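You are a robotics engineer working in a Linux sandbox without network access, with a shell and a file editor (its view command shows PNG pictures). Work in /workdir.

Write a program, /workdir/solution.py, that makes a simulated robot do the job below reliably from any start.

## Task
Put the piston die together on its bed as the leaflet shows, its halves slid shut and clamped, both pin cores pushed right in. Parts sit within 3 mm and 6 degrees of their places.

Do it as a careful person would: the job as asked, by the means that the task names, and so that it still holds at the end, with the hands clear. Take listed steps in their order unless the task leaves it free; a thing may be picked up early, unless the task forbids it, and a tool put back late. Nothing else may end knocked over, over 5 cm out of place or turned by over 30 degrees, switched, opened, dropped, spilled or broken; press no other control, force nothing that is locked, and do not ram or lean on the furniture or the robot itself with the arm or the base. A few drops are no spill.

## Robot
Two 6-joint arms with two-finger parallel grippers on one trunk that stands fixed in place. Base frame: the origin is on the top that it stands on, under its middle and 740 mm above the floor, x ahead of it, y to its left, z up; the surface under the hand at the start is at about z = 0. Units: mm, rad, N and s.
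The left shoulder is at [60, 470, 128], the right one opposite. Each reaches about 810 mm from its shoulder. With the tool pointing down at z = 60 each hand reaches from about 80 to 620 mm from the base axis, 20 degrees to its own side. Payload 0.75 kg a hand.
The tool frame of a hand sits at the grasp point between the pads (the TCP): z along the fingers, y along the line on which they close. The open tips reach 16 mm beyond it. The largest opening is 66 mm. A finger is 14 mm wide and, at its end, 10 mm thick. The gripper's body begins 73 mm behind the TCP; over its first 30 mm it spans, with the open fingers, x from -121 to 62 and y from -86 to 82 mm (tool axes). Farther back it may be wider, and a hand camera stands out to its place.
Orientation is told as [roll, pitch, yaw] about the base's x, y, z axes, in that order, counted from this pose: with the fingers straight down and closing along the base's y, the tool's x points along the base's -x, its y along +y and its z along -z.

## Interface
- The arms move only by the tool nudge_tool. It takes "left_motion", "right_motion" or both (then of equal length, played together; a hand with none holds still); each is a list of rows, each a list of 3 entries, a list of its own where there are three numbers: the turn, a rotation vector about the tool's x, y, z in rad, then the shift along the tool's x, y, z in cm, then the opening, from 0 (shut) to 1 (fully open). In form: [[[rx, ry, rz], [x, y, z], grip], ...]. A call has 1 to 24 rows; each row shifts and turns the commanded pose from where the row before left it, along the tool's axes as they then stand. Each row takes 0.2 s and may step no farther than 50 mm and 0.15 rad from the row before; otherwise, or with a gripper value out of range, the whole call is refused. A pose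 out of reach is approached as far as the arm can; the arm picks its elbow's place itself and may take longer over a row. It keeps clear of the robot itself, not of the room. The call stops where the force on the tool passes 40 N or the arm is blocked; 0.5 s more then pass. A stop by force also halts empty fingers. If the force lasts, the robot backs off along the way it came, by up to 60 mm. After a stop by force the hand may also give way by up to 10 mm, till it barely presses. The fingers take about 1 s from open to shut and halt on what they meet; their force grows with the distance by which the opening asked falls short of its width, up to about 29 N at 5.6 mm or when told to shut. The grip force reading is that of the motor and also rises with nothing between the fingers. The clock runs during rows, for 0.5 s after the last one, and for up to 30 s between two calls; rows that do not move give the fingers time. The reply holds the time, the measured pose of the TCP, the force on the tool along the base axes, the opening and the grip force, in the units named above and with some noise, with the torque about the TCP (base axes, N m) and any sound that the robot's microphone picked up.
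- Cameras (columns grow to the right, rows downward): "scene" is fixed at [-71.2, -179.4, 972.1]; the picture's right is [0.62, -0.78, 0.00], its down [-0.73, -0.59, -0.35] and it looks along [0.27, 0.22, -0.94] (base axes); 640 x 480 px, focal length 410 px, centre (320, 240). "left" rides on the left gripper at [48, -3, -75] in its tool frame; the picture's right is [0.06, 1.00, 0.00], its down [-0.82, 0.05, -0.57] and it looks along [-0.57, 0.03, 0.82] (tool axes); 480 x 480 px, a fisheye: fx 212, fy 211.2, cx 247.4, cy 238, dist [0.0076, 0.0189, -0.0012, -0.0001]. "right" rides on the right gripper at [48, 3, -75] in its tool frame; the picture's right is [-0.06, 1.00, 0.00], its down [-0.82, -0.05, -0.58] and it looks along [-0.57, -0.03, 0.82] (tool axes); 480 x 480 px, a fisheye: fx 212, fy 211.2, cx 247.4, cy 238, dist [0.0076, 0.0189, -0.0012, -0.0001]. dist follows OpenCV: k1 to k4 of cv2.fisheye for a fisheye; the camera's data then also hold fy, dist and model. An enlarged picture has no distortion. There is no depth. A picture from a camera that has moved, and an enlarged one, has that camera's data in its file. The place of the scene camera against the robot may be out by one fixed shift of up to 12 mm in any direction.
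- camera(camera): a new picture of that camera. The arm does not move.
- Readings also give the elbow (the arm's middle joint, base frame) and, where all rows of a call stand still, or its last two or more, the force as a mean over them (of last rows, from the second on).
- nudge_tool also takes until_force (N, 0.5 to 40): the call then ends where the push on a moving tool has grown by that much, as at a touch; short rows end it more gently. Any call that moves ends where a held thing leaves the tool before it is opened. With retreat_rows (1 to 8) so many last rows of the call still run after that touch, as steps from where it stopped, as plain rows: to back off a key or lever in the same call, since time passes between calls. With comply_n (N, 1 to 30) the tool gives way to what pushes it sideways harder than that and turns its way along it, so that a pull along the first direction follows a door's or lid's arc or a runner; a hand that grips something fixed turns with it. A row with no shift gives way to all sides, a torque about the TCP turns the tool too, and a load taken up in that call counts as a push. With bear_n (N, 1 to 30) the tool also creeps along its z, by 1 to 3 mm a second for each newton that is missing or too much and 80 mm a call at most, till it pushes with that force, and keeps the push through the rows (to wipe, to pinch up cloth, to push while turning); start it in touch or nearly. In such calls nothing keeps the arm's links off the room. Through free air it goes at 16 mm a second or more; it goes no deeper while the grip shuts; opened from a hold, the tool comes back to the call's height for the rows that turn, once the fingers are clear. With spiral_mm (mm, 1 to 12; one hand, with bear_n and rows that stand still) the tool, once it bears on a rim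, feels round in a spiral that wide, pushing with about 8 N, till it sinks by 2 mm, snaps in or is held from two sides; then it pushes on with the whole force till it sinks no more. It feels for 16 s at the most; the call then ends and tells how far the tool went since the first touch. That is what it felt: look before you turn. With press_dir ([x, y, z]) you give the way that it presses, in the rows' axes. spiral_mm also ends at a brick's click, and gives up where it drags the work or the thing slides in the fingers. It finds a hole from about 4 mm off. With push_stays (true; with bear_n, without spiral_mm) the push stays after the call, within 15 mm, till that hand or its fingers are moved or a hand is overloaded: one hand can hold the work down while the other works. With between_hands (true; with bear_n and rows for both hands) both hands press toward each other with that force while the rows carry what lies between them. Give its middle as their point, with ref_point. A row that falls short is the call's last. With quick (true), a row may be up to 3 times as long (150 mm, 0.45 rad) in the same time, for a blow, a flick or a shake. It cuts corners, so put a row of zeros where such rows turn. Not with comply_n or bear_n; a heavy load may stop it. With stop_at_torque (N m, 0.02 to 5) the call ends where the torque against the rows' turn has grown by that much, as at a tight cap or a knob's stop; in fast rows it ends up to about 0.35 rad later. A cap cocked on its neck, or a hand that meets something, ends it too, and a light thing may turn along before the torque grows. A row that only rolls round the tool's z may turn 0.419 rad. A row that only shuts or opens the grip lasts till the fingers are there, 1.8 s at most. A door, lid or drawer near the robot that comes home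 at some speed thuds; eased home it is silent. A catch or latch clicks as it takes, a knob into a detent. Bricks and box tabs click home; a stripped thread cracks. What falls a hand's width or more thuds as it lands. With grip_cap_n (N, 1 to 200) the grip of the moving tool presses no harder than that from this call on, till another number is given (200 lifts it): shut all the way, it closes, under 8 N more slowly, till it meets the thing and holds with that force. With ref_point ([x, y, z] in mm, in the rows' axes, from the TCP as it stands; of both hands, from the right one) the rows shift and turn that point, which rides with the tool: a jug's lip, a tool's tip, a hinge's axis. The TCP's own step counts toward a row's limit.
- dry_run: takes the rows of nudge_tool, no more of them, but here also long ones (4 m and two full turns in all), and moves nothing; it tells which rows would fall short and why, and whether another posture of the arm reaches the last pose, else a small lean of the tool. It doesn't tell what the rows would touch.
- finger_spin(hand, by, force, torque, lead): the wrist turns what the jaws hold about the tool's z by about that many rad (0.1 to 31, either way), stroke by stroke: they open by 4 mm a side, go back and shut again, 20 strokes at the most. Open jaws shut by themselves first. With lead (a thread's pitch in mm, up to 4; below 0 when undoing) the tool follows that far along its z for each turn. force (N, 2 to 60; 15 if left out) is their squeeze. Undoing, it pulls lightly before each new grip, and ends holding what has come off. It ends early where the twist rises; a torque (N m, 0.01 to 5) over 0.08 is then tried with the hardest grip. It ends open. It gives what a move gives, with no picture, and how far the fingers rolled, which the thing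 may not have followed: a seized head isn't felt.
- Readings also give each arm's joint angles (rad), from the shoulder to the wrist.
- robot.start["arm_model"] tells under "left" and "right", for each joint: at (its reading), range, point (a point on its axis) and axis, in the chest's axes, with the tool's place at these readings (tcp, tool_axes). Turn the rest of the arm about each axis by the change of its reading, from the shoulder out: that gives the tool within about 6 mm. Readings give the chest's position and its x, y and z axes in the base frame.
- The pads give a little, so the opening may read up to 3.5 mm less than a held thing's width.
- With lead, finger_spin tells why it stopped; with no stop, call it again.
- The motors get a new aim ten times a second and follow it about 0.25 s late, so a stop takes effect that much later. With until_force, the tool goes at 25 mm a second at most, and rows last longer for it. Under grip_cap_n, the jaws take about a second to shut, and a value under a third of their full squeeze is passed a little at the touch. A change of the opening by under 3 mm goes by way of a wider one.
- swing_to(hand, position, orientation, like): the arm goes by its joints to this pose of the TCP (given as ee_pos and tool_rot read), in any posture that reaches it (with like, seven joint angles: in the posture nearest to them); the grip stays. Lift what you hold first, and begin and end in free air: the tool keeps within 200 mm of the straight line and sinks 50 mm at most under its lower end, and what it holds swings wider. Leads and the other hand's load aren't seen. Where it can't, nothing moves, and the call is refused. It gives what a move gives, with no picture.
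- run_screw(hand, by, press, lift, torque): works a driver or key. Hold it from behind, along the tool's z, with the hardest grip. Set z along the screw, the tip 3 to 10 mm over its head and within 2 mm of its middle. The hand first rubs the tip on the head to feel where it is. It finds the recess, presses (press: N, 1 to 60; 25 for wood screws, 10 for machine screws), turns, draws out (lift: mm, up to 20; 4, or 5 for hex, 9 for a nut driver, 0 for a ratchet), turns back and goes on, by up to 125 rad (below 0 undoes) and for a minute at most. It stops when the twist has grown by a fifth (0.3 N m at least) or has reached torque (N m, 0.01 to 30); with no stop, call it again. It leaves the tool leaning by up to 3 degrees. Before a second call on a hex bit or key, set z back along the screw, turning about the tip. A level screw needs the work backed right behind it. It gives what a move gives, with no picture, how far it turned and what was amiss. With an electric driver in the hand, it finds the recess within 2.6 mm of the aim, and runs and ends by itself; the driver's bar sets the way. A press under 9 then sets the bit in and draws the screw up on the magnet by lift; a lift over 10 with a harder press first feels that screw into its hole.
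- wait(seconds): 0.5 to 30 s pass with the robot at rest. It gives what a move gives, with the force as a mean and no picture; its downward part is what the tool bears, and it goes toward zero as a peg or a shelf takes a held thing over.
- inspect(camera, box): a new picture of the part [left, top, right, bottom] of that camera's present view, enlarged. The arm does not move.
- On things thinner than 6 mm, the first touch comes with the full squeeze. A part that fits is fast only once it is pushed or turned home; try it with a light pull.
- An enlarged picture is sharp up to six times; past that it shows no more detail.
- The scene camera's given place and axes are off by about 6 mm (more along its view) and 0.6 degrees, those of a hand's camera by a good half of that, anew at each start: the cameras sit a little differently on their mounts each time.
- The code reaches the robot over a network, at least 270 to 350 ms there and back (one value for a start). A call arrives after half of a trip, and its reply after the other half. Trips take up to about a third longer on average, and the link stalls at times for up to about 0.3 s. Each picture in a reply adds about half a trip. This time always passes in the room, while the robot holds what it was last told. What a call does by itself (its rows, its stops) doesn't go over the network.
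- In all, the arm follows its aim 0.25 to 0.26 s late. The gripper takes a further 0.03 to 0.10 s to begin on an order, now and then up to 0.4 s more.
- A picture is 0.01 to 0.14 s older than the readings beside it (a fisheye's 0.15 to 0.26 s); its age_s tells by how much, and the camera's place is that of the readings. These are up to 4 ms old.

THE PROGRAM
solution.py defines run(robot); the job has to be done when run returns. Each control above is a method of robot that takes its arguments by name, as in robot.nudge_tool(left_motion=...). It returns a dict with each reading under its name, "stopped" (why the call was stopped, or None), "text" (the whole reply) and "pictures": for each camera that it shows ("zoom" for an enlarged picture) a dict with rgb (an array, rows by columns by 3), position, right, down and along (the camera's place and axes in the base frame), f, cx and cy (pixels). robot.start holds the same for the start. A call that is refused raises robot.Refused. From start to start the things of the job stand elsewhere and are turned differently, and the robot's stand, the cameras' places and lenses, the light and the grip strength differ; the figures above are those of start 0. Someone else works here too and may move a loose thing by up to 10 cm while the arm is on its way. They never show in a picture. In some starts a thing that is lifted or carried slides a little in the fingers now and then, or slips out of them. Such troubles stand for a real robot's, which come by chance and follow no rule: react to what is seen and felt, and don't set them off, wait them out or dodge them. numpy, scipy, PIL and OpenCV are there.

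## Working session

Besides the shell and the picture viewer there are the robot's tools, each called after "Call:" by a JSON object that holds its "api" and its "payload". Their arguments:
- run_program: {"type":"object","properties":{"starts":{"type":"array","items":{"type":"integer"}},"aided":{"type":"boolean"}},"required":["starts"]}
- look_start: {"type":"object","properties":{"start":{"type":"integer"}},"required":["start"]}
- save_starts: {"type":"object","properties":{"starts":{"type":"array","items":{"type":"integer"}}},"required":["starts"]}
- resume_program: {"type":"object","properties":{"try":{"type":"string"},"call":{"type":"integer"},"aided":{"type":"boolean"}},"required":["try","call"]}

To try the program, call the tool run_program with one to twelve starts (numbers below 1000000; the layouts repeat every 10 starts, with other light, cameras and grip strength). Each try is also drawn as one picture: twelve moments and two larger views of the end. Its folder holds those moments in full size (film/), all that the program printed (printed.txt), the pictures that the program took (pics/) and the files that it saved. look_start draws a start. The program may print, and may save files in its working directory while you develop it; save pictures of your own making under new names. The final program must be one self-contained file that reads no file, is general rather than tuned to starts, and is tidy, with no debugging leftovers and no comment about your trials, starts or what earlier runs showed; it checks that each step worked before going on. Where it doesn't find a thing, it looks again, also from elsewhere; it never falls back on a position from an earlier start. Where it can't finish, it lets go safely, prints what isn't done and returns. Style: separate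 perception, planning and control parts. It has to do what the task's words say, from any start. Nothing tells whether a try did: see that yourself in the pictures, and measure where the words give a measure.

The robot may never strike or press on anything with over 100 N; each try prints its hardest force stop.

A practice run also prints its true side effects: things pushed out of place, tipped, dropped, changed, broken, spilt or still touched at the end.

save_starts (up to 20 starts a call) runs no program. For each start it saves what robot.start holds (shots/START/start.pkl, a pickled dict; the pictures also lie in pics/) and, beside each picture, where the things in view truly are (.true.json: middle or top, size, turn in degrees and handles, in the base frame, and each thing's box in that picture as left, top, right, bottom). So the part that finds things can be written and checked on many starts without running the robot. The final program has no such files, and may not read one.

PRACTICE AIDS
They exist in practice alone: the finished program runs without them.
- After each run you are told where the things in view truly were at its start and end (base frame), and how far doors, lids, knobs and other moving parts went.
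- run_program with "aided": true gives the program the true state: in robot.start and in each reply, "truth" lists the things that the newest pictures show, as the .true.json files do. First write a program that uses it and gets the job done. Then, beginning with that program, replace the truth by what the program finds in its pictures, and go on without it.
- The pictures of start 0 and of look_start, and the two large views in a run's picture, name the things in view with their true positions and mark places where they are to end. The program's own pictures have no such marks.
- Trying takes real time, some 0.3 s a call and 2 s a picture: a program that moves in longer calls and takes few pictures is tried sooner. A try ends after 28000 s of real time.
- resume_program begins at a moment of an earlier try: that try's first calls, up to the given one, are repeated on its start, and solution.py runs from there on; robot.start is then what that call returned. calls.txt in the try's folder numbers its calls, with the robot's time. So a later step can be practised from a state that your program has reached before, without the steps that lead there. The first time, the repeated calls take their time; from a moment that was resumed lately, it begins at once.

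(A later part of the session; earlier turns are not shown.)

```bash
cd /workdir && ls && wc -l src/*.py dev/*.py && cat build.sh
```

```text
build.sh
dev
pics
runs
shots
solution.py
src
start0
tmp
   239 src/10_geometry.py
   179 src/20_models.py
   122 src/25_kin.py
   283 src/30_vision.py
   236 src/35_find.py
   169 src/40_eye.py
   193 src/45_plan.py
   169 src/50_control.py
   194 src/60_skills.py
   109 src/70_job.py
    54 dev/base.py
     2 dev/env.py
    15 dev/exp1.py
    12 dev/exp2.py
    27 dev/exp3.py
    28 dev/exp4.py
    55 dev/fake.py
    11 dev/log.py
    99 dev/models0.py
     1 dev/opts.py
    17 dev/replay.py
    22 dev/show.py
     3 dev/smoke.py
    33 dev/survey1.py
    17 dev/survey2.py
   102 dev/tools.py
    59 dev/trace.py
    20 dev/truth.py
  2470 total
#!/bin/bash
# build.sh [dev files...] : concatenates src into solution.py, then any dev tail
cd /workdir; : > solution.py
for f in src/*.py; do cat $f >> solution.py; printf '\n\n' >> solution.py; done
for f in "$@"; do cat $f >> solution.py; done
python - <<'P'
s=open('/workdir/solution.py').read().rstrip()+'\n'; open('/workdir/solution.py','w').write(s); compile(s,'solution.py','exec')
P
```

```bash
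cd /workdir && cat src/10_geometry.py src/20_models.py
```

```text
import copy
import itertools
import math

import cv2
import numpy as np
from scipy.spatial.transform import Rotation


# =============================================================================================
# Geometry
# =============================================================================================

def turn(vector):
    return Rotation.from_rotvec(vector).as_matrix()


def turn_vector(matrix):
    return Rotation.from_matrix(matrix).as_rotvec()


def about_x(degrees):
    return turn([math.radians(degrees), 0.0, 0.0])


def about_y(degrees):
    return turn([0.0, math.radians(degrees), 0.0])


def about_z(degrees):
    return turn([0.0, 0.0, math.radians(degrees)])


def lever(arm):
    """How a step (shift, turn) of a body moves its point that lies so far from its origin."""
    return np.block([[np.eye(3), np.cross(arm, np.eye(3))], [np.zeros((3, 3)), np.eye(3)]])


def unit(vector):
    return vector / (np.linalg.norm(vector, axis=-1, keepdims=True) + 1e-12)


def square(matrix):
    """The turn nearest to a matrix of rounded axes."""
    left, _, right = np.linalg.svd(matrix)
    return left @ right


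def wrap(degrees, period=360.0):
    return (degrees + period / 2) % period - period / 2


class Pose:
    """A rigid placement: turn R, then shift t (mm)."""

    def __init__(self, t=(0, 0, 0), R=None):
        self.t = np.array(t, float)
        self.R = np.eye(3) if R is None else np.array(R, float)

    def __matmul__(self, other):
        return Pose(self.R @ other.t + self.t, self.R @ other.R)

    def __call__(self, points):
        return np.asarray(points, float) @ self.R.T + self.t

    @property
    def inverse(self):
        return Pose(-self.R.T @ self.t, self.R.T)

    @property
    def yaw(self):
        return math.degrees(math.atan2(self.R[1, 0] - self.R[0, 1], self.R[0, 0] + self.R[1, 1]))

    @property
    def tilt(self):
        return math.degrees(math.acos(np.clip(self.R[2, 2], -1, 1)))

    def shifted(self, by):
        return Pose(self.t + by, self.R)

    def stepped(self, step):
        """Shifted by step[:3] and turned about its own origin by step[3:], in the parent's axes."""
        return Pose(self.t + step[:3], turn(step[3:]) @ self.R)

    def minus(self, other):
        """The step that leads from the other pose to this one."""
        return np.r_[self.t - other.t, turn_vector(self.R @ other.R.T)]

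    def toward(self, other, share):
        return self.stepped(other.minus(self) * share)


UP = np.array([0.0, 0.0, 1.0])
MIRROR = Pose(R=np.diag([1.0, -1.0, 1.0]))


def placed(x=0.0, y=0.0, z=0.0, yaw=0.0):
    return Pose([x, y, z], about_z(yaw))


class Mesh:
    """A solid's flat faces. A face is (loops, material); its first loop runs anticlockwise seen
    from outside, and further loops are holes and run the other way."""

    def __init__(self, faces):
        index, points, fans, starts, normals, offsets, sides = {}, [], [], [], [], [], {}
        self.materials = np.array([material for _, material in faces])
        for number, (loops, _) in enumerate(faces):
            outer = np.asarray(loops[0], float)
            normal = unit(np.cross(outer - outer[0], np.roll(outer, -1, 0) - outer[0]).sum(0))
            normals.append(normal)
            offsets.append(normal @ outer.mean(0))
            starts.append(len(fans))
            for loop in loops:
                ids = []
                for point in loop:
                    ids.append(index.setdefault(tuple(np.round(point, 4) + 0.0), len(points)))
                    if ids[-1] == len(points):
                        points.append(point)
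                fans += [(ids[0], a, b) for a, b in zip(ids[1:], ids[2:])]
                for a, b in zip(ids, ids[1:] + ids[:1]):
                    sides.setdefault((min(a, b), max(a, b)), []).append(number)
        self.points = np.array(points, float)
        self.fans = np.array(fans)
        self.fan_face = np.repeat(np.arange(len(faces)), np.diff(starts + [len(fans)]))
        self.normals, self.offsets = np.array(normals), np.array(offsets)
        pairs = [(key, owners[i:i + 2]) for key, owners in sides.items()
                 for i in range(0, len(owners) - 1, 2)]
        self.edges = np.array([key for key, _ in pairs])
        self.edge_faces = np.array([owners for _, owners in pairs])
        bend = (self.normals[self.edge_faces[:, 0]] * self.normals[self.edge_faces[:, 1]]).sum(1)
        self.sharp = bend < math.cos(math.radians(32))
        self.low, self.high = self.points.min(0), self.points.max(0)
        self.centre = (self.low + self.high) / 2
        self.radius = np.linalg.norm(self.points - self.centre, axis=1).max()

    def cast(self, eye, rays):
        """Distance to the first face along each unit ray from the eye, and that face's number."""
        depth, face = np.full(len(rays), np.inf), np.zeros(len(rays), int)
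        away = self.centre - eye
        along = rays @ away
        near = np.flatnonzero(away @ away - along * np.abs(along) < self.radius ** 2
                              if away @ away > self.radius ** 2 else np.ones(len(rays), bool))
        height = self.normals @ eye - self.offsets
        keep = height[self.fan_face] > 1e-6
        if not len(near) or not keep.any():
            return depth, face
        a, b, c = (self.points[self.fans[keep, k]] - eye for k in range(3))
        walls = np.stack([np.cross(a, b), np.cross(b, c), np.cross(c, a)])
        sign = np.sign((walls[0] * c).sum(1))
        walls = (walls * sign[:, None]).astype(np.float32)
        faces, first = np.unique(self.fan_face[keep], return_index=True)
        for chunk in np.array_split(near, len(near) // 2000 + 1):
            d = rays[chunk].astype(np.float32).T
            inside = (walls[0] @ d >= 0) & (walls[1] @ d >= 0) & (walls[2] @ d >= 0)
            hit = np.add.reduceat(inside * sign[:, None].astype(np.int8), first, axis=0) != 0
            which, ray = np.nonzero(hit)
            slope = (self.normals[faces[which]] * rays[chunk[ray]]).sum(1)
            distance = height[faces[which]] / np.maximum(-slope, 1e-9)
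            order = np.argsort(-distance)
            depth[chunk[ray[order]]] = distance[order]
            face[chunk[ray[order]]] = faces[which[order]]
        return depth, face

    def surface(self, spacing):
        """Points all over the outside, about so far apart, and the material at each."""
        points, materials = [], []
        for axis in range(3):
            across = [k for k in range(3) if k != axis]
            steps = [np.arange(self.low[k] - 2.7, self.high[k] + 3, spacing) for k in across]
            targets = np.tile(self.centre, (len(steps[0]) * len(steps[1]), 1))
            targets[:, across] = np.stack(np.meshgrid(*steps), -1).reshape(-1, 2)
            for side in (-1, 1):
                eye = self.centre + side * 40 * self.radius * np.eye(3)[axis]
                rays = unit(targets - eye)
                depth, face = self.cast(eye, rays)
                met = np.isfinite(depth)
                points.append(eye + rays[met] * depth[met, None])
                materials.append(self.materials[face[met]])
        return np.concatenate(points), np.concatenate(materials)


def rectangle(x0, x1, y0, y1):
    return np.array([[x0, y0], [x1, y0], [x1, y1], [x0, y1]], float)


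def oblong(half_x, half_y, x=0.0, y=0.0):
    return rectangle(x - half_x, x + half_x, y - half_y, y + half_y)


def arc(radius, start, end, count, x=0.0, y=0.0):
    angles = np.radians(np.linspace(start, end, count))
    return np.c_[x + radius * np.cos(angles), y + radius * np.sin(angles)]


def circle(radius, x=0.0, y=0.0, count=24):
    return arc(radius, 0, 360, count + 1, x, y)[:-1]


def at_height(outline, z):
    return np.c_[outline, np.full(len(outline), float(z))]


def walls_between(rings, material):
    count = len(rings[0])
    return [([[low[i], low[(i + 1) % count], high[(i + 1) % count], high[i]]], material)
            for low, high in zip(rings, rings[1:]) for i in range(count)]


def solid(levels, material, holes=()):
    """Faces of a body whose anticlockwise outline passes through the levels (outline, z) from
    the bottom up. Each hole lists its levels from the top down."""
    rings = [at_height(*level) for level in levels]
    faces = walls_between(rings, material)
    top, bottom = [rings[-1]], [rings[0][::-1]]
    for hole in holes:
        inner = [at_height(*level) for level in hole]
        faces += walls_between(inner, material)
        top.append(inner[0][::-1])
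        if hole[-1][1] > levels[0][1]:
            faces.append(([inner[-1]], material))
        else:
            bottom.append(inner[-1])
    return faces + [(top, material), (bottom, material)]


def prism(outline, z0, z1, material, holes=()):
    return solid([(outline, z0), (outline, z1)], material, holes)


def turned(profile, material, bore=(), count=24, x=0.0, y=0.0):
    """A body of revolution: (radius, z) of the outside going up and of the bore going down."""
    outside, inside = ([(circle(r, x, y, count), z) for r, z in p] for p in (profile, bore))
    return solid(outside, material, [inside] if inside else [])


def moved(faces, pose):
    order = 1 if np.linalg.det(pose.R) > 0 else -1
    return [([pose(loop)[::order] for loop in loops], material) for loops, material in faces]
# =============================================================================================
# Models: the shapes of the die's parts, of their racks and of the gripper (mm)
# =============================================================================================

TABLE, DARK, STEEL, BRASS, IRON, CREAM, RUST, RED, BLUE, PINK, CLAY, WHITE, BLACK = range(13)

BED_TOP, DISC_TOP, CORE_FOOT, HALF_HEIGHT = 21.1, 26.3, 27.7, 47.6
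DIE_TOP = BED_TOP + HALF_HEIGHT
LYING = about_x(-90)


def bolts(xs, ys, z):
    return [face for x in xs for y in ys
            for face in turned([(5.0, z), (5.0, z + 0.7)], STEEL, count=12, x=x, y=y)]


def bed_faces():
    """The origin lies on the table under the die's axis; the halves slide along y."""
    sockets = [[(oblong(*size), DISC_TOP), (oblong(*size), BED_TOP + 0.5)]
               for size in ((13.0, 4.96), (9.77, 4.26, 0, 12.83), (9.77, 4.26, 0, -12.83))]
    return (prism(rectangle(-114.7, 89.5, -97.85, 97.85), 0, 10.1, DARK)
            + prism(rectangle(-89.7, 64.0, -97.85, 97.85), 10.1, BED_TOP, DARK)
            + prism(rectangle(-77.2, -68.8, -95.85, 95.85), BED_TOP, 29.2, BRASS)
            + prism(rectangle(42.95, 51.4, -95.85, 95.85), BED_TOP, 29.2, BRASS)
            + prism(circle(23.5, count=28), BED_TOP, DISC_TOP, STEEL, sockets)
            + bolts((-103.9, 79.1), (-87, 87), 10.1))


def rack_faces(plate, bolt, block=None):
    faces = prism(oblong(*plate), 0, 3, DARK) + bolts((-bolt[0], bolt[0]), (-bolt[1], bolt[1]), 3)
    return faces + (prism(oblong(*block[:2]), 3, block[2], DARK) if block else [])


def band(radius, y0, y1, count=4):
    """The outline of a disc's slice between two chords."""
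    a0, a1 = np.degrees(np.arcsin([y0 / radius, y1 / radius]))
    return np.r_[arc(radius, a0, a1, count), arc(radius, 180 - a1, 180 - a0, count)]


def tenon(half_x, half_y, y=0.0):
    shaft = oblong(half_x, half_y, 0, y)
    return solid([(oblong(half_x - 1.6, half_y - 1.6, 0, y), -15.5), (shaft, -12.8), (shaft, 0)], STEEL)


def side_core_faces():
    """The origin lies on the die's axis, level with the shoulder above the tenon."""
    body, top = band(18.8, 6.45, 17.35), band(16.45, 6.45, 15.4)
    return solid([(body, 0), (body, 27.2), (top, 30.2)], CREAM) + tenon(9.3, 3.8, 12.8)


def wedge_faces():
    body, neck, top = band(19.1, -5.9, 5.9, 3), band(17.2, -5.9, 5.9, 3), band(16.6, -5.3, 5.3, 3)
    return solid([(body, 0), (body, 27.0), (neck, 29.4), (top, 30.0)], RUST) + tenon(12.5, 4.5)


def half_faces():
    """The left half. The origin lies at its foot on the die's axis, with y out of the joint."""
    def outline(bore, sprue):
        return np.r_[[[40, 0], [40, 35.9], [-12, 35.9], [-30, 17], [-66, 17], [-66, 0]],
                     arc(sprue, 180, 0, 9, -50), arc(bore, 180, 0, 13)]

    dowel_hole = [(circle(5.3, 28.8, 26, 14), z) for z in (HALF_HEIGHT, 38.0)]
    faces = prism(outline(23.9, 4.7), 0, 37.6, IRON) + solid(
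        [(outline(26.5, 12.3), 37.6), (outline(26.5, 12.3), HALF_HEIGHT - 1),
         (outline(27.2, 13.4), HALF_HEIGHT)], IRON, [dowel_hole])
    for x0, x1 in ((-87.9, -66), (40, 61.8)):
        tab, top = rectangle(x0, x1, 0, 7.7), rectangle(x0, x1, 0, 5.7)
        faces += solid([(tab, 26), (tab, 43.4), (top, 45.4)], IRON)
    boss = turned([(11.1, 30), (11.1, 43.9)], IRON, [(7.8, 43.9), (7.8, 36.5)], 20)
    return faces + moved(boss, Pose([0, 0, 19.4], LYING))


def clamp_faces():
    bridge, top = oblong(7.9, 15), oblong(7.1, 14.2)
    faces = solid([(bridge, 18.4), (bridge, 32.6), (top, 33.4)], RED)
    foot, leg = rectangle(-7.9, 7.9, 10.7, 15), rectangle(-7.9, 7.9, 8.6, 15)
    for yaw in (0, 180):
        faces += moved(solid([(foot, 0), (leg, 3.6), (leg, 18.4)], RED), placed(yaw=yaw))
    return faces


def pin_faces():
    """The origin lies where the shank leaves the head, with z toward the head."""
    return (turned([(4.6, -26), (6, -24.6), (6, 0)], STEEL, count=20)
            + turned([(9.6, 0), (10.6, 1), (10.6, 17), (9.6, 18)], BRASS))


def crown_faces():
    outline = np.r_[arc(31, 92, 268, 15), arc(10.4, -92, 0, 6, 29, -26), arc(10.4, 0, 92, 6, 29, 26)]
    holes = [[(circle(6.06, 29, y, 14), z) for z in (9.3, 0)] for y in (-26, 26)]
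    return prism(outline, 0, 9.3, BLUE, holes) + turned(
        [(18.85, 9.3), (18.85, 22.6), (18.1, 23.4)], BLUE,
        [(14.5, 23.4), (13.35, 22.4), (13.35, 9.8), (8.4, 9.8), (8.4, 9.35)], 28)


def finger_faces():
    """In the tool's axes, with y counted from half of the opening."""
    root = np.array([[-24.8, 6.63], [20.3, 6.63], [19.9, 31.8], [-19.9, 31.8]])
    return solid([(root, -45), (rectangle(-1.0, 9.0, -0.3, 0.6), 16)], BLACK)


def leaflet_faces():
    """The origin lies at the middle of the card's foot; it leans away along x."""
    return moved(prism(rectangle(0, 2, -210, 210), 0, 304, CREAM), Pose(R=about_y(28)))


FINGER = Mesh(finger_faces())
KNUCKLE = Mesh(prism(rectangle(-28, 27, 7, 50), -85, -42, BLACK))
PALM = Mesh(prism(rectangle(-121, 8, -86, 86), -103, -71, BLACK))
FINGERTIPS = np.array([3.5, 0.0, 17.7])
PAD = FINGERTIPS - [0.0, 0.0, 2.5]
FULL_GAP = 66.0

SHAPES = {
    "leaflet": leaflet_faces(),
    "bed": bed_faces(),
    "core rack": rack_faces((31.8, 74.9), (23.8, 67), (17.8, 74.9, 19.0)),
    "pin rack": rack_faces((25.7, 31.8), (19, 25)),
    "dowel rack": rack_faces((51.6, 17.9), (44, 10), (36.9, 12.8, 12.9)),
    "side core": side_core_faces(),
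    "wedge core": wedge_faces(),
    "left half": half_faces(),
    "right half": moved(half_faces(), MIRROR),
    "clamp": clamp_faces(),
    "pin core": pin_faces(),
    "dowel": turned([(3.8, 0), (4.95, 1.15), (4.95, 28.6), (3.8, 29.7)], STEEL, count=20),
    "ring insert": turned([(25.9, 0), (25.9, 8.9), (25.3, 9.5)], BLACK,
                          [(21.8, 9.5), (21.2, 8.9), (21.2, 0)], 32),
    "foam filter": turned([(12, 0), (12, 15.7), (11.2, 16.5)], PINK),
    "crown die": crown_faces(),
    "pouring cup": turned([(16, 0), (16, 18), (20.5, 32), (21.05, 39.7)], CLAY,
                          [(17.95, 39.7), (12, 2)], 28),
    "feeder sleeve": turned([(13.05, 0), (13.05, 34.9), (12.45, 35.5)], WHITE,
                            [(7.9, 35.5), (7.9, 0)], 28),
}

# What each rack holds, and where.
SEATS = {
    "core rack": [("side core", placed(0, 39, 20.8)), ("side core", placed(0, -39, 20.8, 180)),
                  ("wedge core", placed(0, 0, 20.8))],
    "pin rack": [("pin core", Pose([0, 4, 15], LYING))],
    "dowel rack": [("dowel", placed(-24, 0, 4)), ("dowel", placed(24, 0, 4))],
}

# Each material's lightness, redness and yellowness against the table's, and how much they vary.
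COLOURS = {
    TABLE: ((-0.08, 0.0, 0.0), (0.3, 0.05, 0.07)),
    DARK: ((-0.6, -0.10, -0.32), (0.5, 0.05, 0.07)),
    STEEL: ((0.05, -0.11, -0.28), (0.5, 0.06, 0.08)),
    BRASS: ((-0.1, 0.05, 0.32), (0.6, 0.12, 0.18)),
    IRON: ((-0.6, -0.05, -0.20), (0.6, 0.05, 0.08)),
    CREAM: ((0.15, -0.07, -0.18), (0.45, 0.08, 0.06)),
    RUST: ((-0.4, 0.34, 0.03), (0.5, 0.09, 0.09)),
    RED: ((-0.45, 0.67, -0.15), (0.6, 0.22, 0.14)),
    BLUE: ((-0.6, -0.18, -0.45), (0.7, 0.06, 0.07)),
    PINK: ((0.0, 0.19, -0.22), (0.5, 0.07, 0.08)),
    CLAY: ((-0.65, 0.22, 0.15), (0.7, 0.10, 0.11)),
    WHITE: ((0.15, -0.09, -0.22), (0.4, 0.06, 0.07)),
    BLACK: ((-0.8, -0.06, -0.22), (0.35, 0.05, 0.10)),
}

# How many times a thing repeats itself in a turn about its z (0: it is round).
REPEATS = {"wedge core": 2, "clamp": 2, "dowel rack": 2, "core rack": 2, "pin core": 0, "dowel": 0,
           "ring insert": 0, "foam filter": 0, "pouring cup": 0, "feeder sleeve": 0}


class Kind:
    """A sort of thing: its mesh, and points all over it as it looks when it is sought."""

    def __init__(self, name):
        self.name, self.mesh, self.repeats = name, Mesh(SHAPES[name]), REPEATS.get(name, 1)
        self.spacing = max(1.6, self.mesh.radius / 38)
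        self.points, self.materials = self.mesh.surface(self.spacing)
        held = [face for part, seat in SEATS.get(name, []) for face in moved(SHAPES[part], seat)]
        self.whole = Mesh(SHAPES[name] + held) if held else self.mesh
        self.looks = self.whole.surface(self.spacing) if held else (self.points, self.materials)


KINDS = {name: Kind(name) for name in SHAPES}
```

```bash
cd /workdir && cat src/25_kin.py src/30_vision.py
```

```text
# =============================================================================================
# Models: the arms
# =============================================================================================

POINTING_DOWN = np.diag([-1.0, 1.0, -1.0])


def read_tool(readings, hand):
    turned_by = Rotation.from_euler("xyz", readings[hand + "_tool_rot"]).as_matrix()
    return Pose(readings[hand + "_ee_pos"], turned_by @ POINTING_DOWN)


def read_camera(data):
    return Pose(data["position"], square(np.array([data["right"], data["down"], data["along"]]).T))


class Linkage:
    """An arm's six moving joints, in the base frame."""

    def __init__(self, start, hand):
        model = start["arm_model"][hand]
        chest = Pose(start["chest position"], square(np.array(start["chest axes"]).T))
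        self.moving = [i for i, (low, high) in enumerate(model["range"]) if high > low]
        self.home, self.range, points, axes = (
            np.array(model[key], float)[self.moving] for key in ("at", "range", "point", "axis"))
        self.points, self.axes = chest(points), unit(axes @ chest.R.T)
        self.tool = chest @ Pose(model["tcp"], square(np.array(model["tool_axes"]).T))

    def forward(self, angles):
        """The tool's pose, and the step it makes for a turn of each joint."""
        R, t, points, axes = np.eye(3), np.zeros(3), [], []
        for point, axis, own in zip(self.points, self.axes,
                                    turn(self.axes * (angles - self.home)[:, None])):
            points.append(R @ point + t)
            axes.append(R @ axis)
            R, t = R @ own, R @ (point - own @ point) + t
        tool = Pose(t, R) @ self.tool
        return tool, np.c_[np.cross(axes, tool.t - points), axes].T

    def inverse(self, pose, near):
        """The joint angles next to `near` that give the pose, or come nearest to it."""
        angles, weights = np.array(near, float), np.r_[1, 1, 1, 200, 200, 200]
        for _ in range(40):
            tool, jacobian = self.forward(angles)
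            miss, jacobian = pose.minus(tool) * weights, jacobian * weights[:, None]
            if np.abs(miss).max() < 0.005:
                break
            step = np.linalg.solve(jacobian.T @ jacobian + 4 * np.eye(6), jacobian.T @ miss)
            angles += step * min(1.0, 0.4 / np.abs(step).max())
        return angles


class Calibration:
    """Where an arm's tool and camera truly are for its readings. A Kalman filter follows the
    offsets of the joints, of the tool and of the base, and a rest that passes as the arm moves."""

    PASSING = np.r_[[0.7] * 3, [0.005] * 3]

    def __init__(self, start, hand):
        self.linkage = Linkage(start, hand)
        self.mount = read_tool(start, hand).inverse @ read_camera(start["pictures"][hand])
        self.fingers, self.anchored = Pose(), False
        self.state = np.zeros(24)
        self.covariance = np.diag(np.r_[0.02, 0.02, 0.02, 0.05, 0.05, 0.06, [4.0] * 3, [0.02] * 3,
                                        8.0, 8.0, 3.0, [0.005] * 3, self.PASSING] ** 2)

    def _flange(self, angles):
        joints, tool, base, passing = self.state.reshape(4, 6)
        bare, jacobian = self.linkage.forward(angles + joints)
        return (Pose().stepped(base) @ bare @ Pose().stepped(tool)).stepped(passing), jacobian

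    def tool(self, angles):
        return self._flange(angles)[0] @ self.fingers

    def angles_for(self, pose, near):
        joints, tool, base, passing = self.state.reshape(4, 6)
        bare = (Pose().stepped(base).inverse @ (pose @ self.fingers.inverse).stepped(-passing)
                @ Pose().stepped(tool).inverse)
        return self.linkage.inverse(bare, near + joints) - joints

    @property
    def base(self):
        return Pose().stepped(self.state[12:18])

    @property
    def camera_in_tool(self):
        return self.fingers.inverse @ self.mount

    def _camera(self, angles):
        flange, jacobian = self._flange(angles)
        camera = flange @ self.mount
        slopes = np.c_[jacobian, np.kron(np.eye(2), flange.R), lever(flange.t), np.eye(6)]
        return camera, lever(camera.t - flange.t) @ slopes

    def camera(self, angles):
        pose, slopes = self._camera(angles)
        placement = Placement(pose)
        placement.information = np.linalg.inv(slopes @ self.covariance @ slopes.T)
        return placement

    def learn(self, angles, camera):
        """Takes in a camera's placement that was fitted from this filter's own forecast."""
        _, slopes = self._camera(angles)
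        forecast = slopes @ self.covariance @ slopes.T
        gain = self.covariance @ slopes.T @ np.linalg.inv(forecast)
        for _ in range(3):
            self.state += gain @ camera.pose.minus(self._camera(angles)[0])
        self.covariance += gain @ (camera.covariance - forecast) @ gain.T

    def loosen_base(self, angles):
        """Allows for the bench's frame being taken from a first sight of the bed."""
        if not self.anchored:
            self.covariance[12:18, 12:18] += np.diag([10.0, 10.0, 0.0, 0.0, 0.0, 0.04]) ** 2
        self.anchored = True
        return self.camera(angles).information

    def travel(self, distance):
        kept = np.r_[np.ones(18), np.full(6, 0.85 * math.exp(-distance / 150))]
        drift = np.r_[np.full(6, 0.001 * distance / 300), np.zeros(12)]
        self.state *= kept
        self.covariance = (self.covariance * np.outer(kept, kept)
                           + np.diag(np.r_[drift ** 2, (1 - kept[18:] ** 2) * self.PASSING ** 2]))
# =============================================================================================
# Perception: fitting models to the edges in pictures
# =============================================================================================

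class Placement:
    """A pose to be estimated, with what was believed of it before: a mean and its information."""

    def __init__(self, pose, spread=None, axes=None):
        self.pose = self.prior = pose
        self.information = None if spread is None else information_of(spread, axes)
        self.covariance = None


def information_of(spread, axes=None):
    """Information of spreads along and about three axes (mm, degrees)."""
    spread = np.r_[spread[:3], np.radians(spread[3:])]
    frame = np.kron(np.eye(2), np.eye(3) if axes is None else axes)
    return frame @ np.diag(spread ** -2.0) @ frame.T


class Body:
    """A mesh at a placement. One that isn't matched only hides what lies behind it."""

    def __init__(self, mesh, placement, matched=True, offset=None):
        self.mesh, self.placement, self.matched = mesh, placement, matched
        self.offset = offset or Pose()

    @property
    def pose(self):
        return self.placement.pose @ self.offset


class Picture:
    """One camera picture with its lens. Points are given in the camera's own axes."""

    def __init__(self, data, table=(5.0, 0.16, 0.34), wide=True):
        self.rgb = data["rgb"]
        self.size = np.array(self.rgb.shape[1::-1])
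        self.focal = np.array([data["f"], data.get("fy", data["f"])], float)
        self.centre = np.array([data["cx"], data["cy"]], float) - 0.5
        self.distortion = data["dist"] if data.get("model") == "fisheye" else None
        self.logs = np.log(cv2.GaussianBlur(self.rgb.astype(np.float32), (0, 0), 0.7) + 12.0)
        red, green, blue = self.logs.transpose(2, 0, 1)
        self.colours = np.dstack([self.logs.mean(2), red - green, green - blue])
        wooden = ((np.abs(self.colours - [5.1, 0.17, 0.34]) < [0.7, 0.13, 0.14])).all(2)
        self.table = np.median(self.colours[wooden], 0) if wide and wooden.sum() > 2000 else table

    def without_dark(self):
        """A copy in which all that is much darker than the table looks alike."""
        flat = copy.copy(self)
        flat.logs = np.dstack([np.clip(self.colours[..., 0] - self.table[0], -0.6, -0.25) * 3] * 3)
        return flat

    def _bent(self, angle):
        return angle * (1 + sum(k * angle ** (2 * i + 2) for i, k in enumerate(self.distortion)))

    def project(self, points):
        if self.distortion is None:
            return self.centre + self.focal * points[..., :2] / np.maximum(points[..., 2:], 1e-3)
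        radius = np.linalg.norm(points[..., :2], axis=-1, keepdims=True) + 1e-9
        angle = np.arctan2(radius, points[..., 2:])
        return self.centre + self.focal * self._bent(angle) * points[..., :2] / radius

    def rays(self, pixels):
        flat = (np.asarray(pixels, float) - self.centre) / self.focal
        if self.distortion is None:
            return unit(np.c_[flat, np.ones(len(flat))])
        radius = np.linalg.norm(flat, axis=1, keepdims=True) + 1e-9
        angles = np.linspace(0, 1.8, 400)
        angle = np.interp(radius, self._bent(angles), angles)
        return np.c_[np.sin(angle) * flat / radius, np.cos(angle)]

    def shows(self, pixels, margin=3):
        inside = ((pixels > margin) & (pixels < self.size - 1 - margin)).all(-1)
        if self.distortion is not None:
            inside &= np.linalg.norm(pixels - self.centre, axis=-1) < 240 - margin
        return inside

    def sample(self, image, pixels):
        grid = pixels.astype(np.float32)
        return cv2.remap(image, grid[..., 0], grid[..., 1], cv2.INTER_LINEAR,
                         borderMode=cv2.BORDER_REPLICATE)

    def likeness(self, pixels, material):
        """How much the colour at a grid of pixels is like the material's, from 0 to 1."""
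        middle, spread = COLOURS[material]
        miss = (((self.sample(self.colours, pixels) - self.table - middle) / spread) ** 2).sum(-1)
        return (1 / (1 + (miss / 2) ** 2)).astype(np.float32)


def cast(bodies, eye, rays):
    """What each ray meets first: its distance, the body's number, the normal and the material."""
    depth, owner = np.full(len(rays), 1e5), np.full(len(rays), -1)
    normal, material = np.zeros((len(rays), 3)), np.zeros(len(rays), int)
    for number, body in enumerate(bodies):
        pose = body.pose
        distance, face = body.mesh.cast(pose.inverse(eye), rays @ pose.R)
        closer = distance < depth
        depth[closer], owner[closer] = distance[closer], number
        normal[closer] = body.mesh.normals[face[closer]] @ pose.R.T
        material[closer] = body.mesh.materials[face[closer]]
    return depth, owner, normal, material


class EdgePoints:
    """Points along those edges of the bodies that should show in a picture."""

    def __init__(self, picture, camera, bodies, spacing=6.0):
        self.picture, self.camera, self.bodies = picture, camera, bodies
        found = [self._candidates(number, body, spacing)
                 for number, body in enumerate(bodies) if body.matched]
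        self.owner, self.edge, self.fraction, self.local, self.tangent = (
            np.concatenate(column) for column in zip(*found))
        self.materials = np.zeros((len(self.owner), 2), int)
        self.normal = np.zeros((len(self.owner), 2))
        seen = self.in_camera()
        self.keep(picture.shows(picture.project(seen)) & (seen[:, 2] > 5))
        self._keep_visible()

    def __len__(self):
        return len(self.owner)

    def _candidates(self, number, body, spacing):
        mesh, to_camera = body.mesh, self.camera.pose.inverse @ body.pose
        eye = to_camera.inverse.t
        facing = (mesh.normals @ eye > mesh.offsets)[mesh.edge_faces]
        edges = np.flatnonzero((facing[:, 0] != facing[:, 1]) | (mesh.sharp & facing.all(1)))
        start, end = (mesh.points[mesh.edges[edges, k]] for k in range(2))
        pixels = np.linalg.norm(unit(end - eye) - unit(start - eye), axis=1) * self.picture.focal[0]
        counts = np.diff(np.r_[0, np.floor(np.cumsum(pixels / spacing) + 0.5)]).astype(int)
        which = np.repeat(np.arange(len(edges)), counts)
        rank = np.arange(len(which)) - np.repeat(np.cumsum(counts) - counts, counts)
        fraction = (rank + 0.5) / counts[which]
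        span = (end - start)[which]
        return (np.full(len(which), number), edges[which], fraction,
                start[which] + fraction[:, None] * span, unit(span))

    def keep(self, mask):
        for name in ("owner", "edge", "fraction", "local", "tangent", "materials", "normal"):
            setattr(self, name, getattr(self, name)[mask])

    def in_world(self, along=0.0):
        points = self.local + along * self.tangent
        for number in np.unique(self.owner):
            points[self.owner == number] = self.bodies[number].pose(points[self.owner == number])
        return points

    def in_camera(self, along=0.0):
        return self.camera.pose.inverse(self.in_world(along))

    def pixels(self):
        return self.picture.project(self.in_camera())

    def _keep_visible(self):
        """Looks just beside each point on both sides, and keeps it where the two differ."""
        pose, count = self.camera.pose, len(self)
        seen = self.in_camera()
        pixels, distance = self.picture.project(seen), np.linalg.norm(seen, axis=1)
        along = unit(self.picture.project(self.in_camera(0.05)) - pixels)
        self.normal = along[:, ::-1] * [1, -1]
        beside = np.concatenate([pixels - 0.7 * self.normal, pixels + 0.7 * self.normal])
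        rays = self.picture.rays(beside) @ pose.R.T
        rays, depth, owner, normal, material = (value.reshape(2, count, *value.shape[1:])
                                                for value in (rays, *cast(self.bodies, pose.t, rays)))
        slack = 0.4 + 2.0 * distance / self.picture.focal[0]
        off_face = np.abs(((pose(seen) - pose.t - rays * depth[..., None]) * normal).sum(2))
        unhidden = ((depth > distance - slack) | (off_face < 0.05)).all(0) & (owner == self.owner).any(0)
        differs = ((material[0] != material[1]) | ((normal[0] * normal[1]).sum(1) < 0.87)
                   | (np.abs(depth[0] - depth[1]) > 2 * slack + 1.5))
        self.materials = material.T
        self.keep(unhidden & differs)

    def profiles(self, reach):
        """Strength of the picture's edges at each pixel up to `reach` across each point."""
        pixels, steps = self.pixels(), np.arange(-reach - 2, reach + 3)
        line = pixels[:, None] + steps[None, :, None] * self.normal[:, None]
        along = self.normal[:, None, ::-1] * [1, -1]
        rows = [self.picture.sample(self.picture.logs, line + k * along) for k in (-1.5, 0, 1.5)]
        colour = sum(rows) / 3
        change = colour[:, 2:] - colour[:, :-2]
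        light = change.mean(2)
        strength = np.sqrt(light ** 2 + 3.0 * ((change - light[..., None]) ** 2).sum(2))
        lengthwise = np.abs(rows[2] - rows[0]).mean(2)[:, 1:-1]
        return strength, strength > 0.9 * lengthwise, self.picture.shows(line[:, 1:-1], 1)

    def search(self, reach, hypotheses=3):
        """Notes the picture's best edges across each point, and how much each is to be trusted."""
        strength, aligned, inside = self.profiles(reach)
        before, middle, after = strength[:, :-2], strength[:, 1:-1], strength[:, 2:]
        peak = (middle > before) & (middle >= after) & (aligned & inside)[:, 1:-1]
        trust = np.where(peak, np.clip((middle - 0.025) / (middle + 0.08), 0, 1), 0)
        place = np.arange(-reach, reach + 1) + 0.5 * (before - after) / np.minimum(
            before - 2 * middle + after, -1e-6)
        rank = trust * np.exp(-0.5 * (np.arange(-reach, reach + 1) / reach) ** 2)
        best = np.argsort(-rank, axis=1)[:, :hypotheses]
        self.trust = np.take_along_axis(trust, best, 1)
        self.found = (np.where(self.trust > 0, np.take_along_axis(place, best, 1), 0)
                      + (self.pixels() * self.normal).sum(1)[:, None])

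    def misses(self):
        return self.found - (self.pixels() * self.normal).sum(1)[:, None]

    def pull(self, blur):
        """Each point's weight and its way to the edges that it may belong to, in pixels."""
        miss = self.misses()
        share = self.trust * np.exp(-0.5 * (miss / blur) ** 2)
        total = share.sum(1)
        return total / (total + 0.15), (share * miss).sum(1) / (total + 1e-9)

    def slopes(self):
        """For each free placement, how its six steps move each point across its edge."""
        seen, world, pose = self.in_camera(), self.in_world(), self.camera.pose
        here = self.picture.project(seen)
        slope = np.stack([((self.picture.project(seen + 0.01 * axis) - here) * self.normal).sum(1)
                          for axis in np.eye(3)], 1) * 100 @ pose.R.T
        result = {}
        if self.camera.information is not None:
            result[self.camera] = -np.c_[slope, np.cross(world - pose.t, slope)]
        for number in np.unique(self.owner):
            placement = self.bodies[number].placement
            if placement.information is not None:
                own = (self.owner == number)[:, None]
                rows = own * np.c_[slope, np.cross(world - placement.pose.t, slope)]
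                result[placement] = result.get(placement, 0) + rows
        return result

    def support(self, body=None, within=1.3):
        """How many of a body's points lie on an edge of the picture, and how many were sought."""
        own = np.ones(len(self), bool) if body is None else self.owner == self.bodies.index(body)
        hit = ((self.trust > 0.1) & (np.abs(self.misses()) < within)).any(1)
        return int((hit & own).sum()), int(own.sum())


def adjust(point_sets, blurs):
    """Moves all free placements till the points lie on the edges found, ever more narrowly."""
    for blur in blurs:
        terms = [(points.slopes(), *points.pull(blur)) for points in point_sets if len(points)]
        free = list({placement: None for slopes, _, _ in terms for placement in slopes})
        if not free:
            return
        slots = {placement: slice(6 * i, 6 * i + 6) for i, placement in enumerate(free)}
        matrix, vector = np.zeros((6 * len(free),) * 2), np.zeros(6 * len(free))
        for slopes, weight, way in terms:
            rows = np.zeros((len(way), len(vector)))
            for placement, block in slopes.items():
                rows[:, slots[placement]] = block
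            weight = weight / (1.5 * max(blur, 1.0)) ** 2
            matrix += rows.T @ (rows * weight[:, None])
            vector += rows.T @ (weight * way)
        for placement, slot in slots.items():
            matrix[slot, slot] += placement.information
            vector[slot] += placement.information @ placement.prior.minus(placement.pose)
        covariance = np.linalg.inv(matrix)
        step = covariance @ vector
        for placement, slot in slots.items():
            placement.pose = placement.pose.stepped(step[slot])
            placement.covariance = covariance[slot, slot]


def fit(views, reaches=(10, 4), spacing=6.0):
    """Fits the free placements to views (picture, camera, bodies); gives their edge points."""
    for reach in reaches:
        point_sets = [EdgePoints(picture, camera, bodies, spacing)
                      for picture, camera, bodies in views]
        for points in point_sets:
            if len(points):
                points.search(int(reach))
            else:
                points.trust = points.found = np.zeros((0, 1))
        adjust(point_sets, np.geomspace(reach / 2, max(0.8, reach / 8), 6))
    return point_sets


def best_shift(points, reach):
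    """The shift in the picture, up to `reach` pixels, that lays the most points on edges."""
    strength, aligned, inside = points.profiles(int(reach * 1.5))
    score = (strength / (strength + 0.15) * (aligned & inside)).astype(np.float32)
    score = cv2.GaussianBlur(cv2.dilate(score, np.ones((1, 3))), (7, 1), 1.5)
    score -= cv2.blur(score, (21, 1))
    steps = np.arange(-reach, reach + 1, max(1, reach // 20))
    shifts = np.stack(np.meshgrid(steps, steps), -1).reshape(-1, 2)
    column = np.rint(points.normal @ shifts.T).astype(int) + score.shape[1] // 2
    return shifts[np.argmax(np.take_along_axis(score, column, 1).sum(0))]
```

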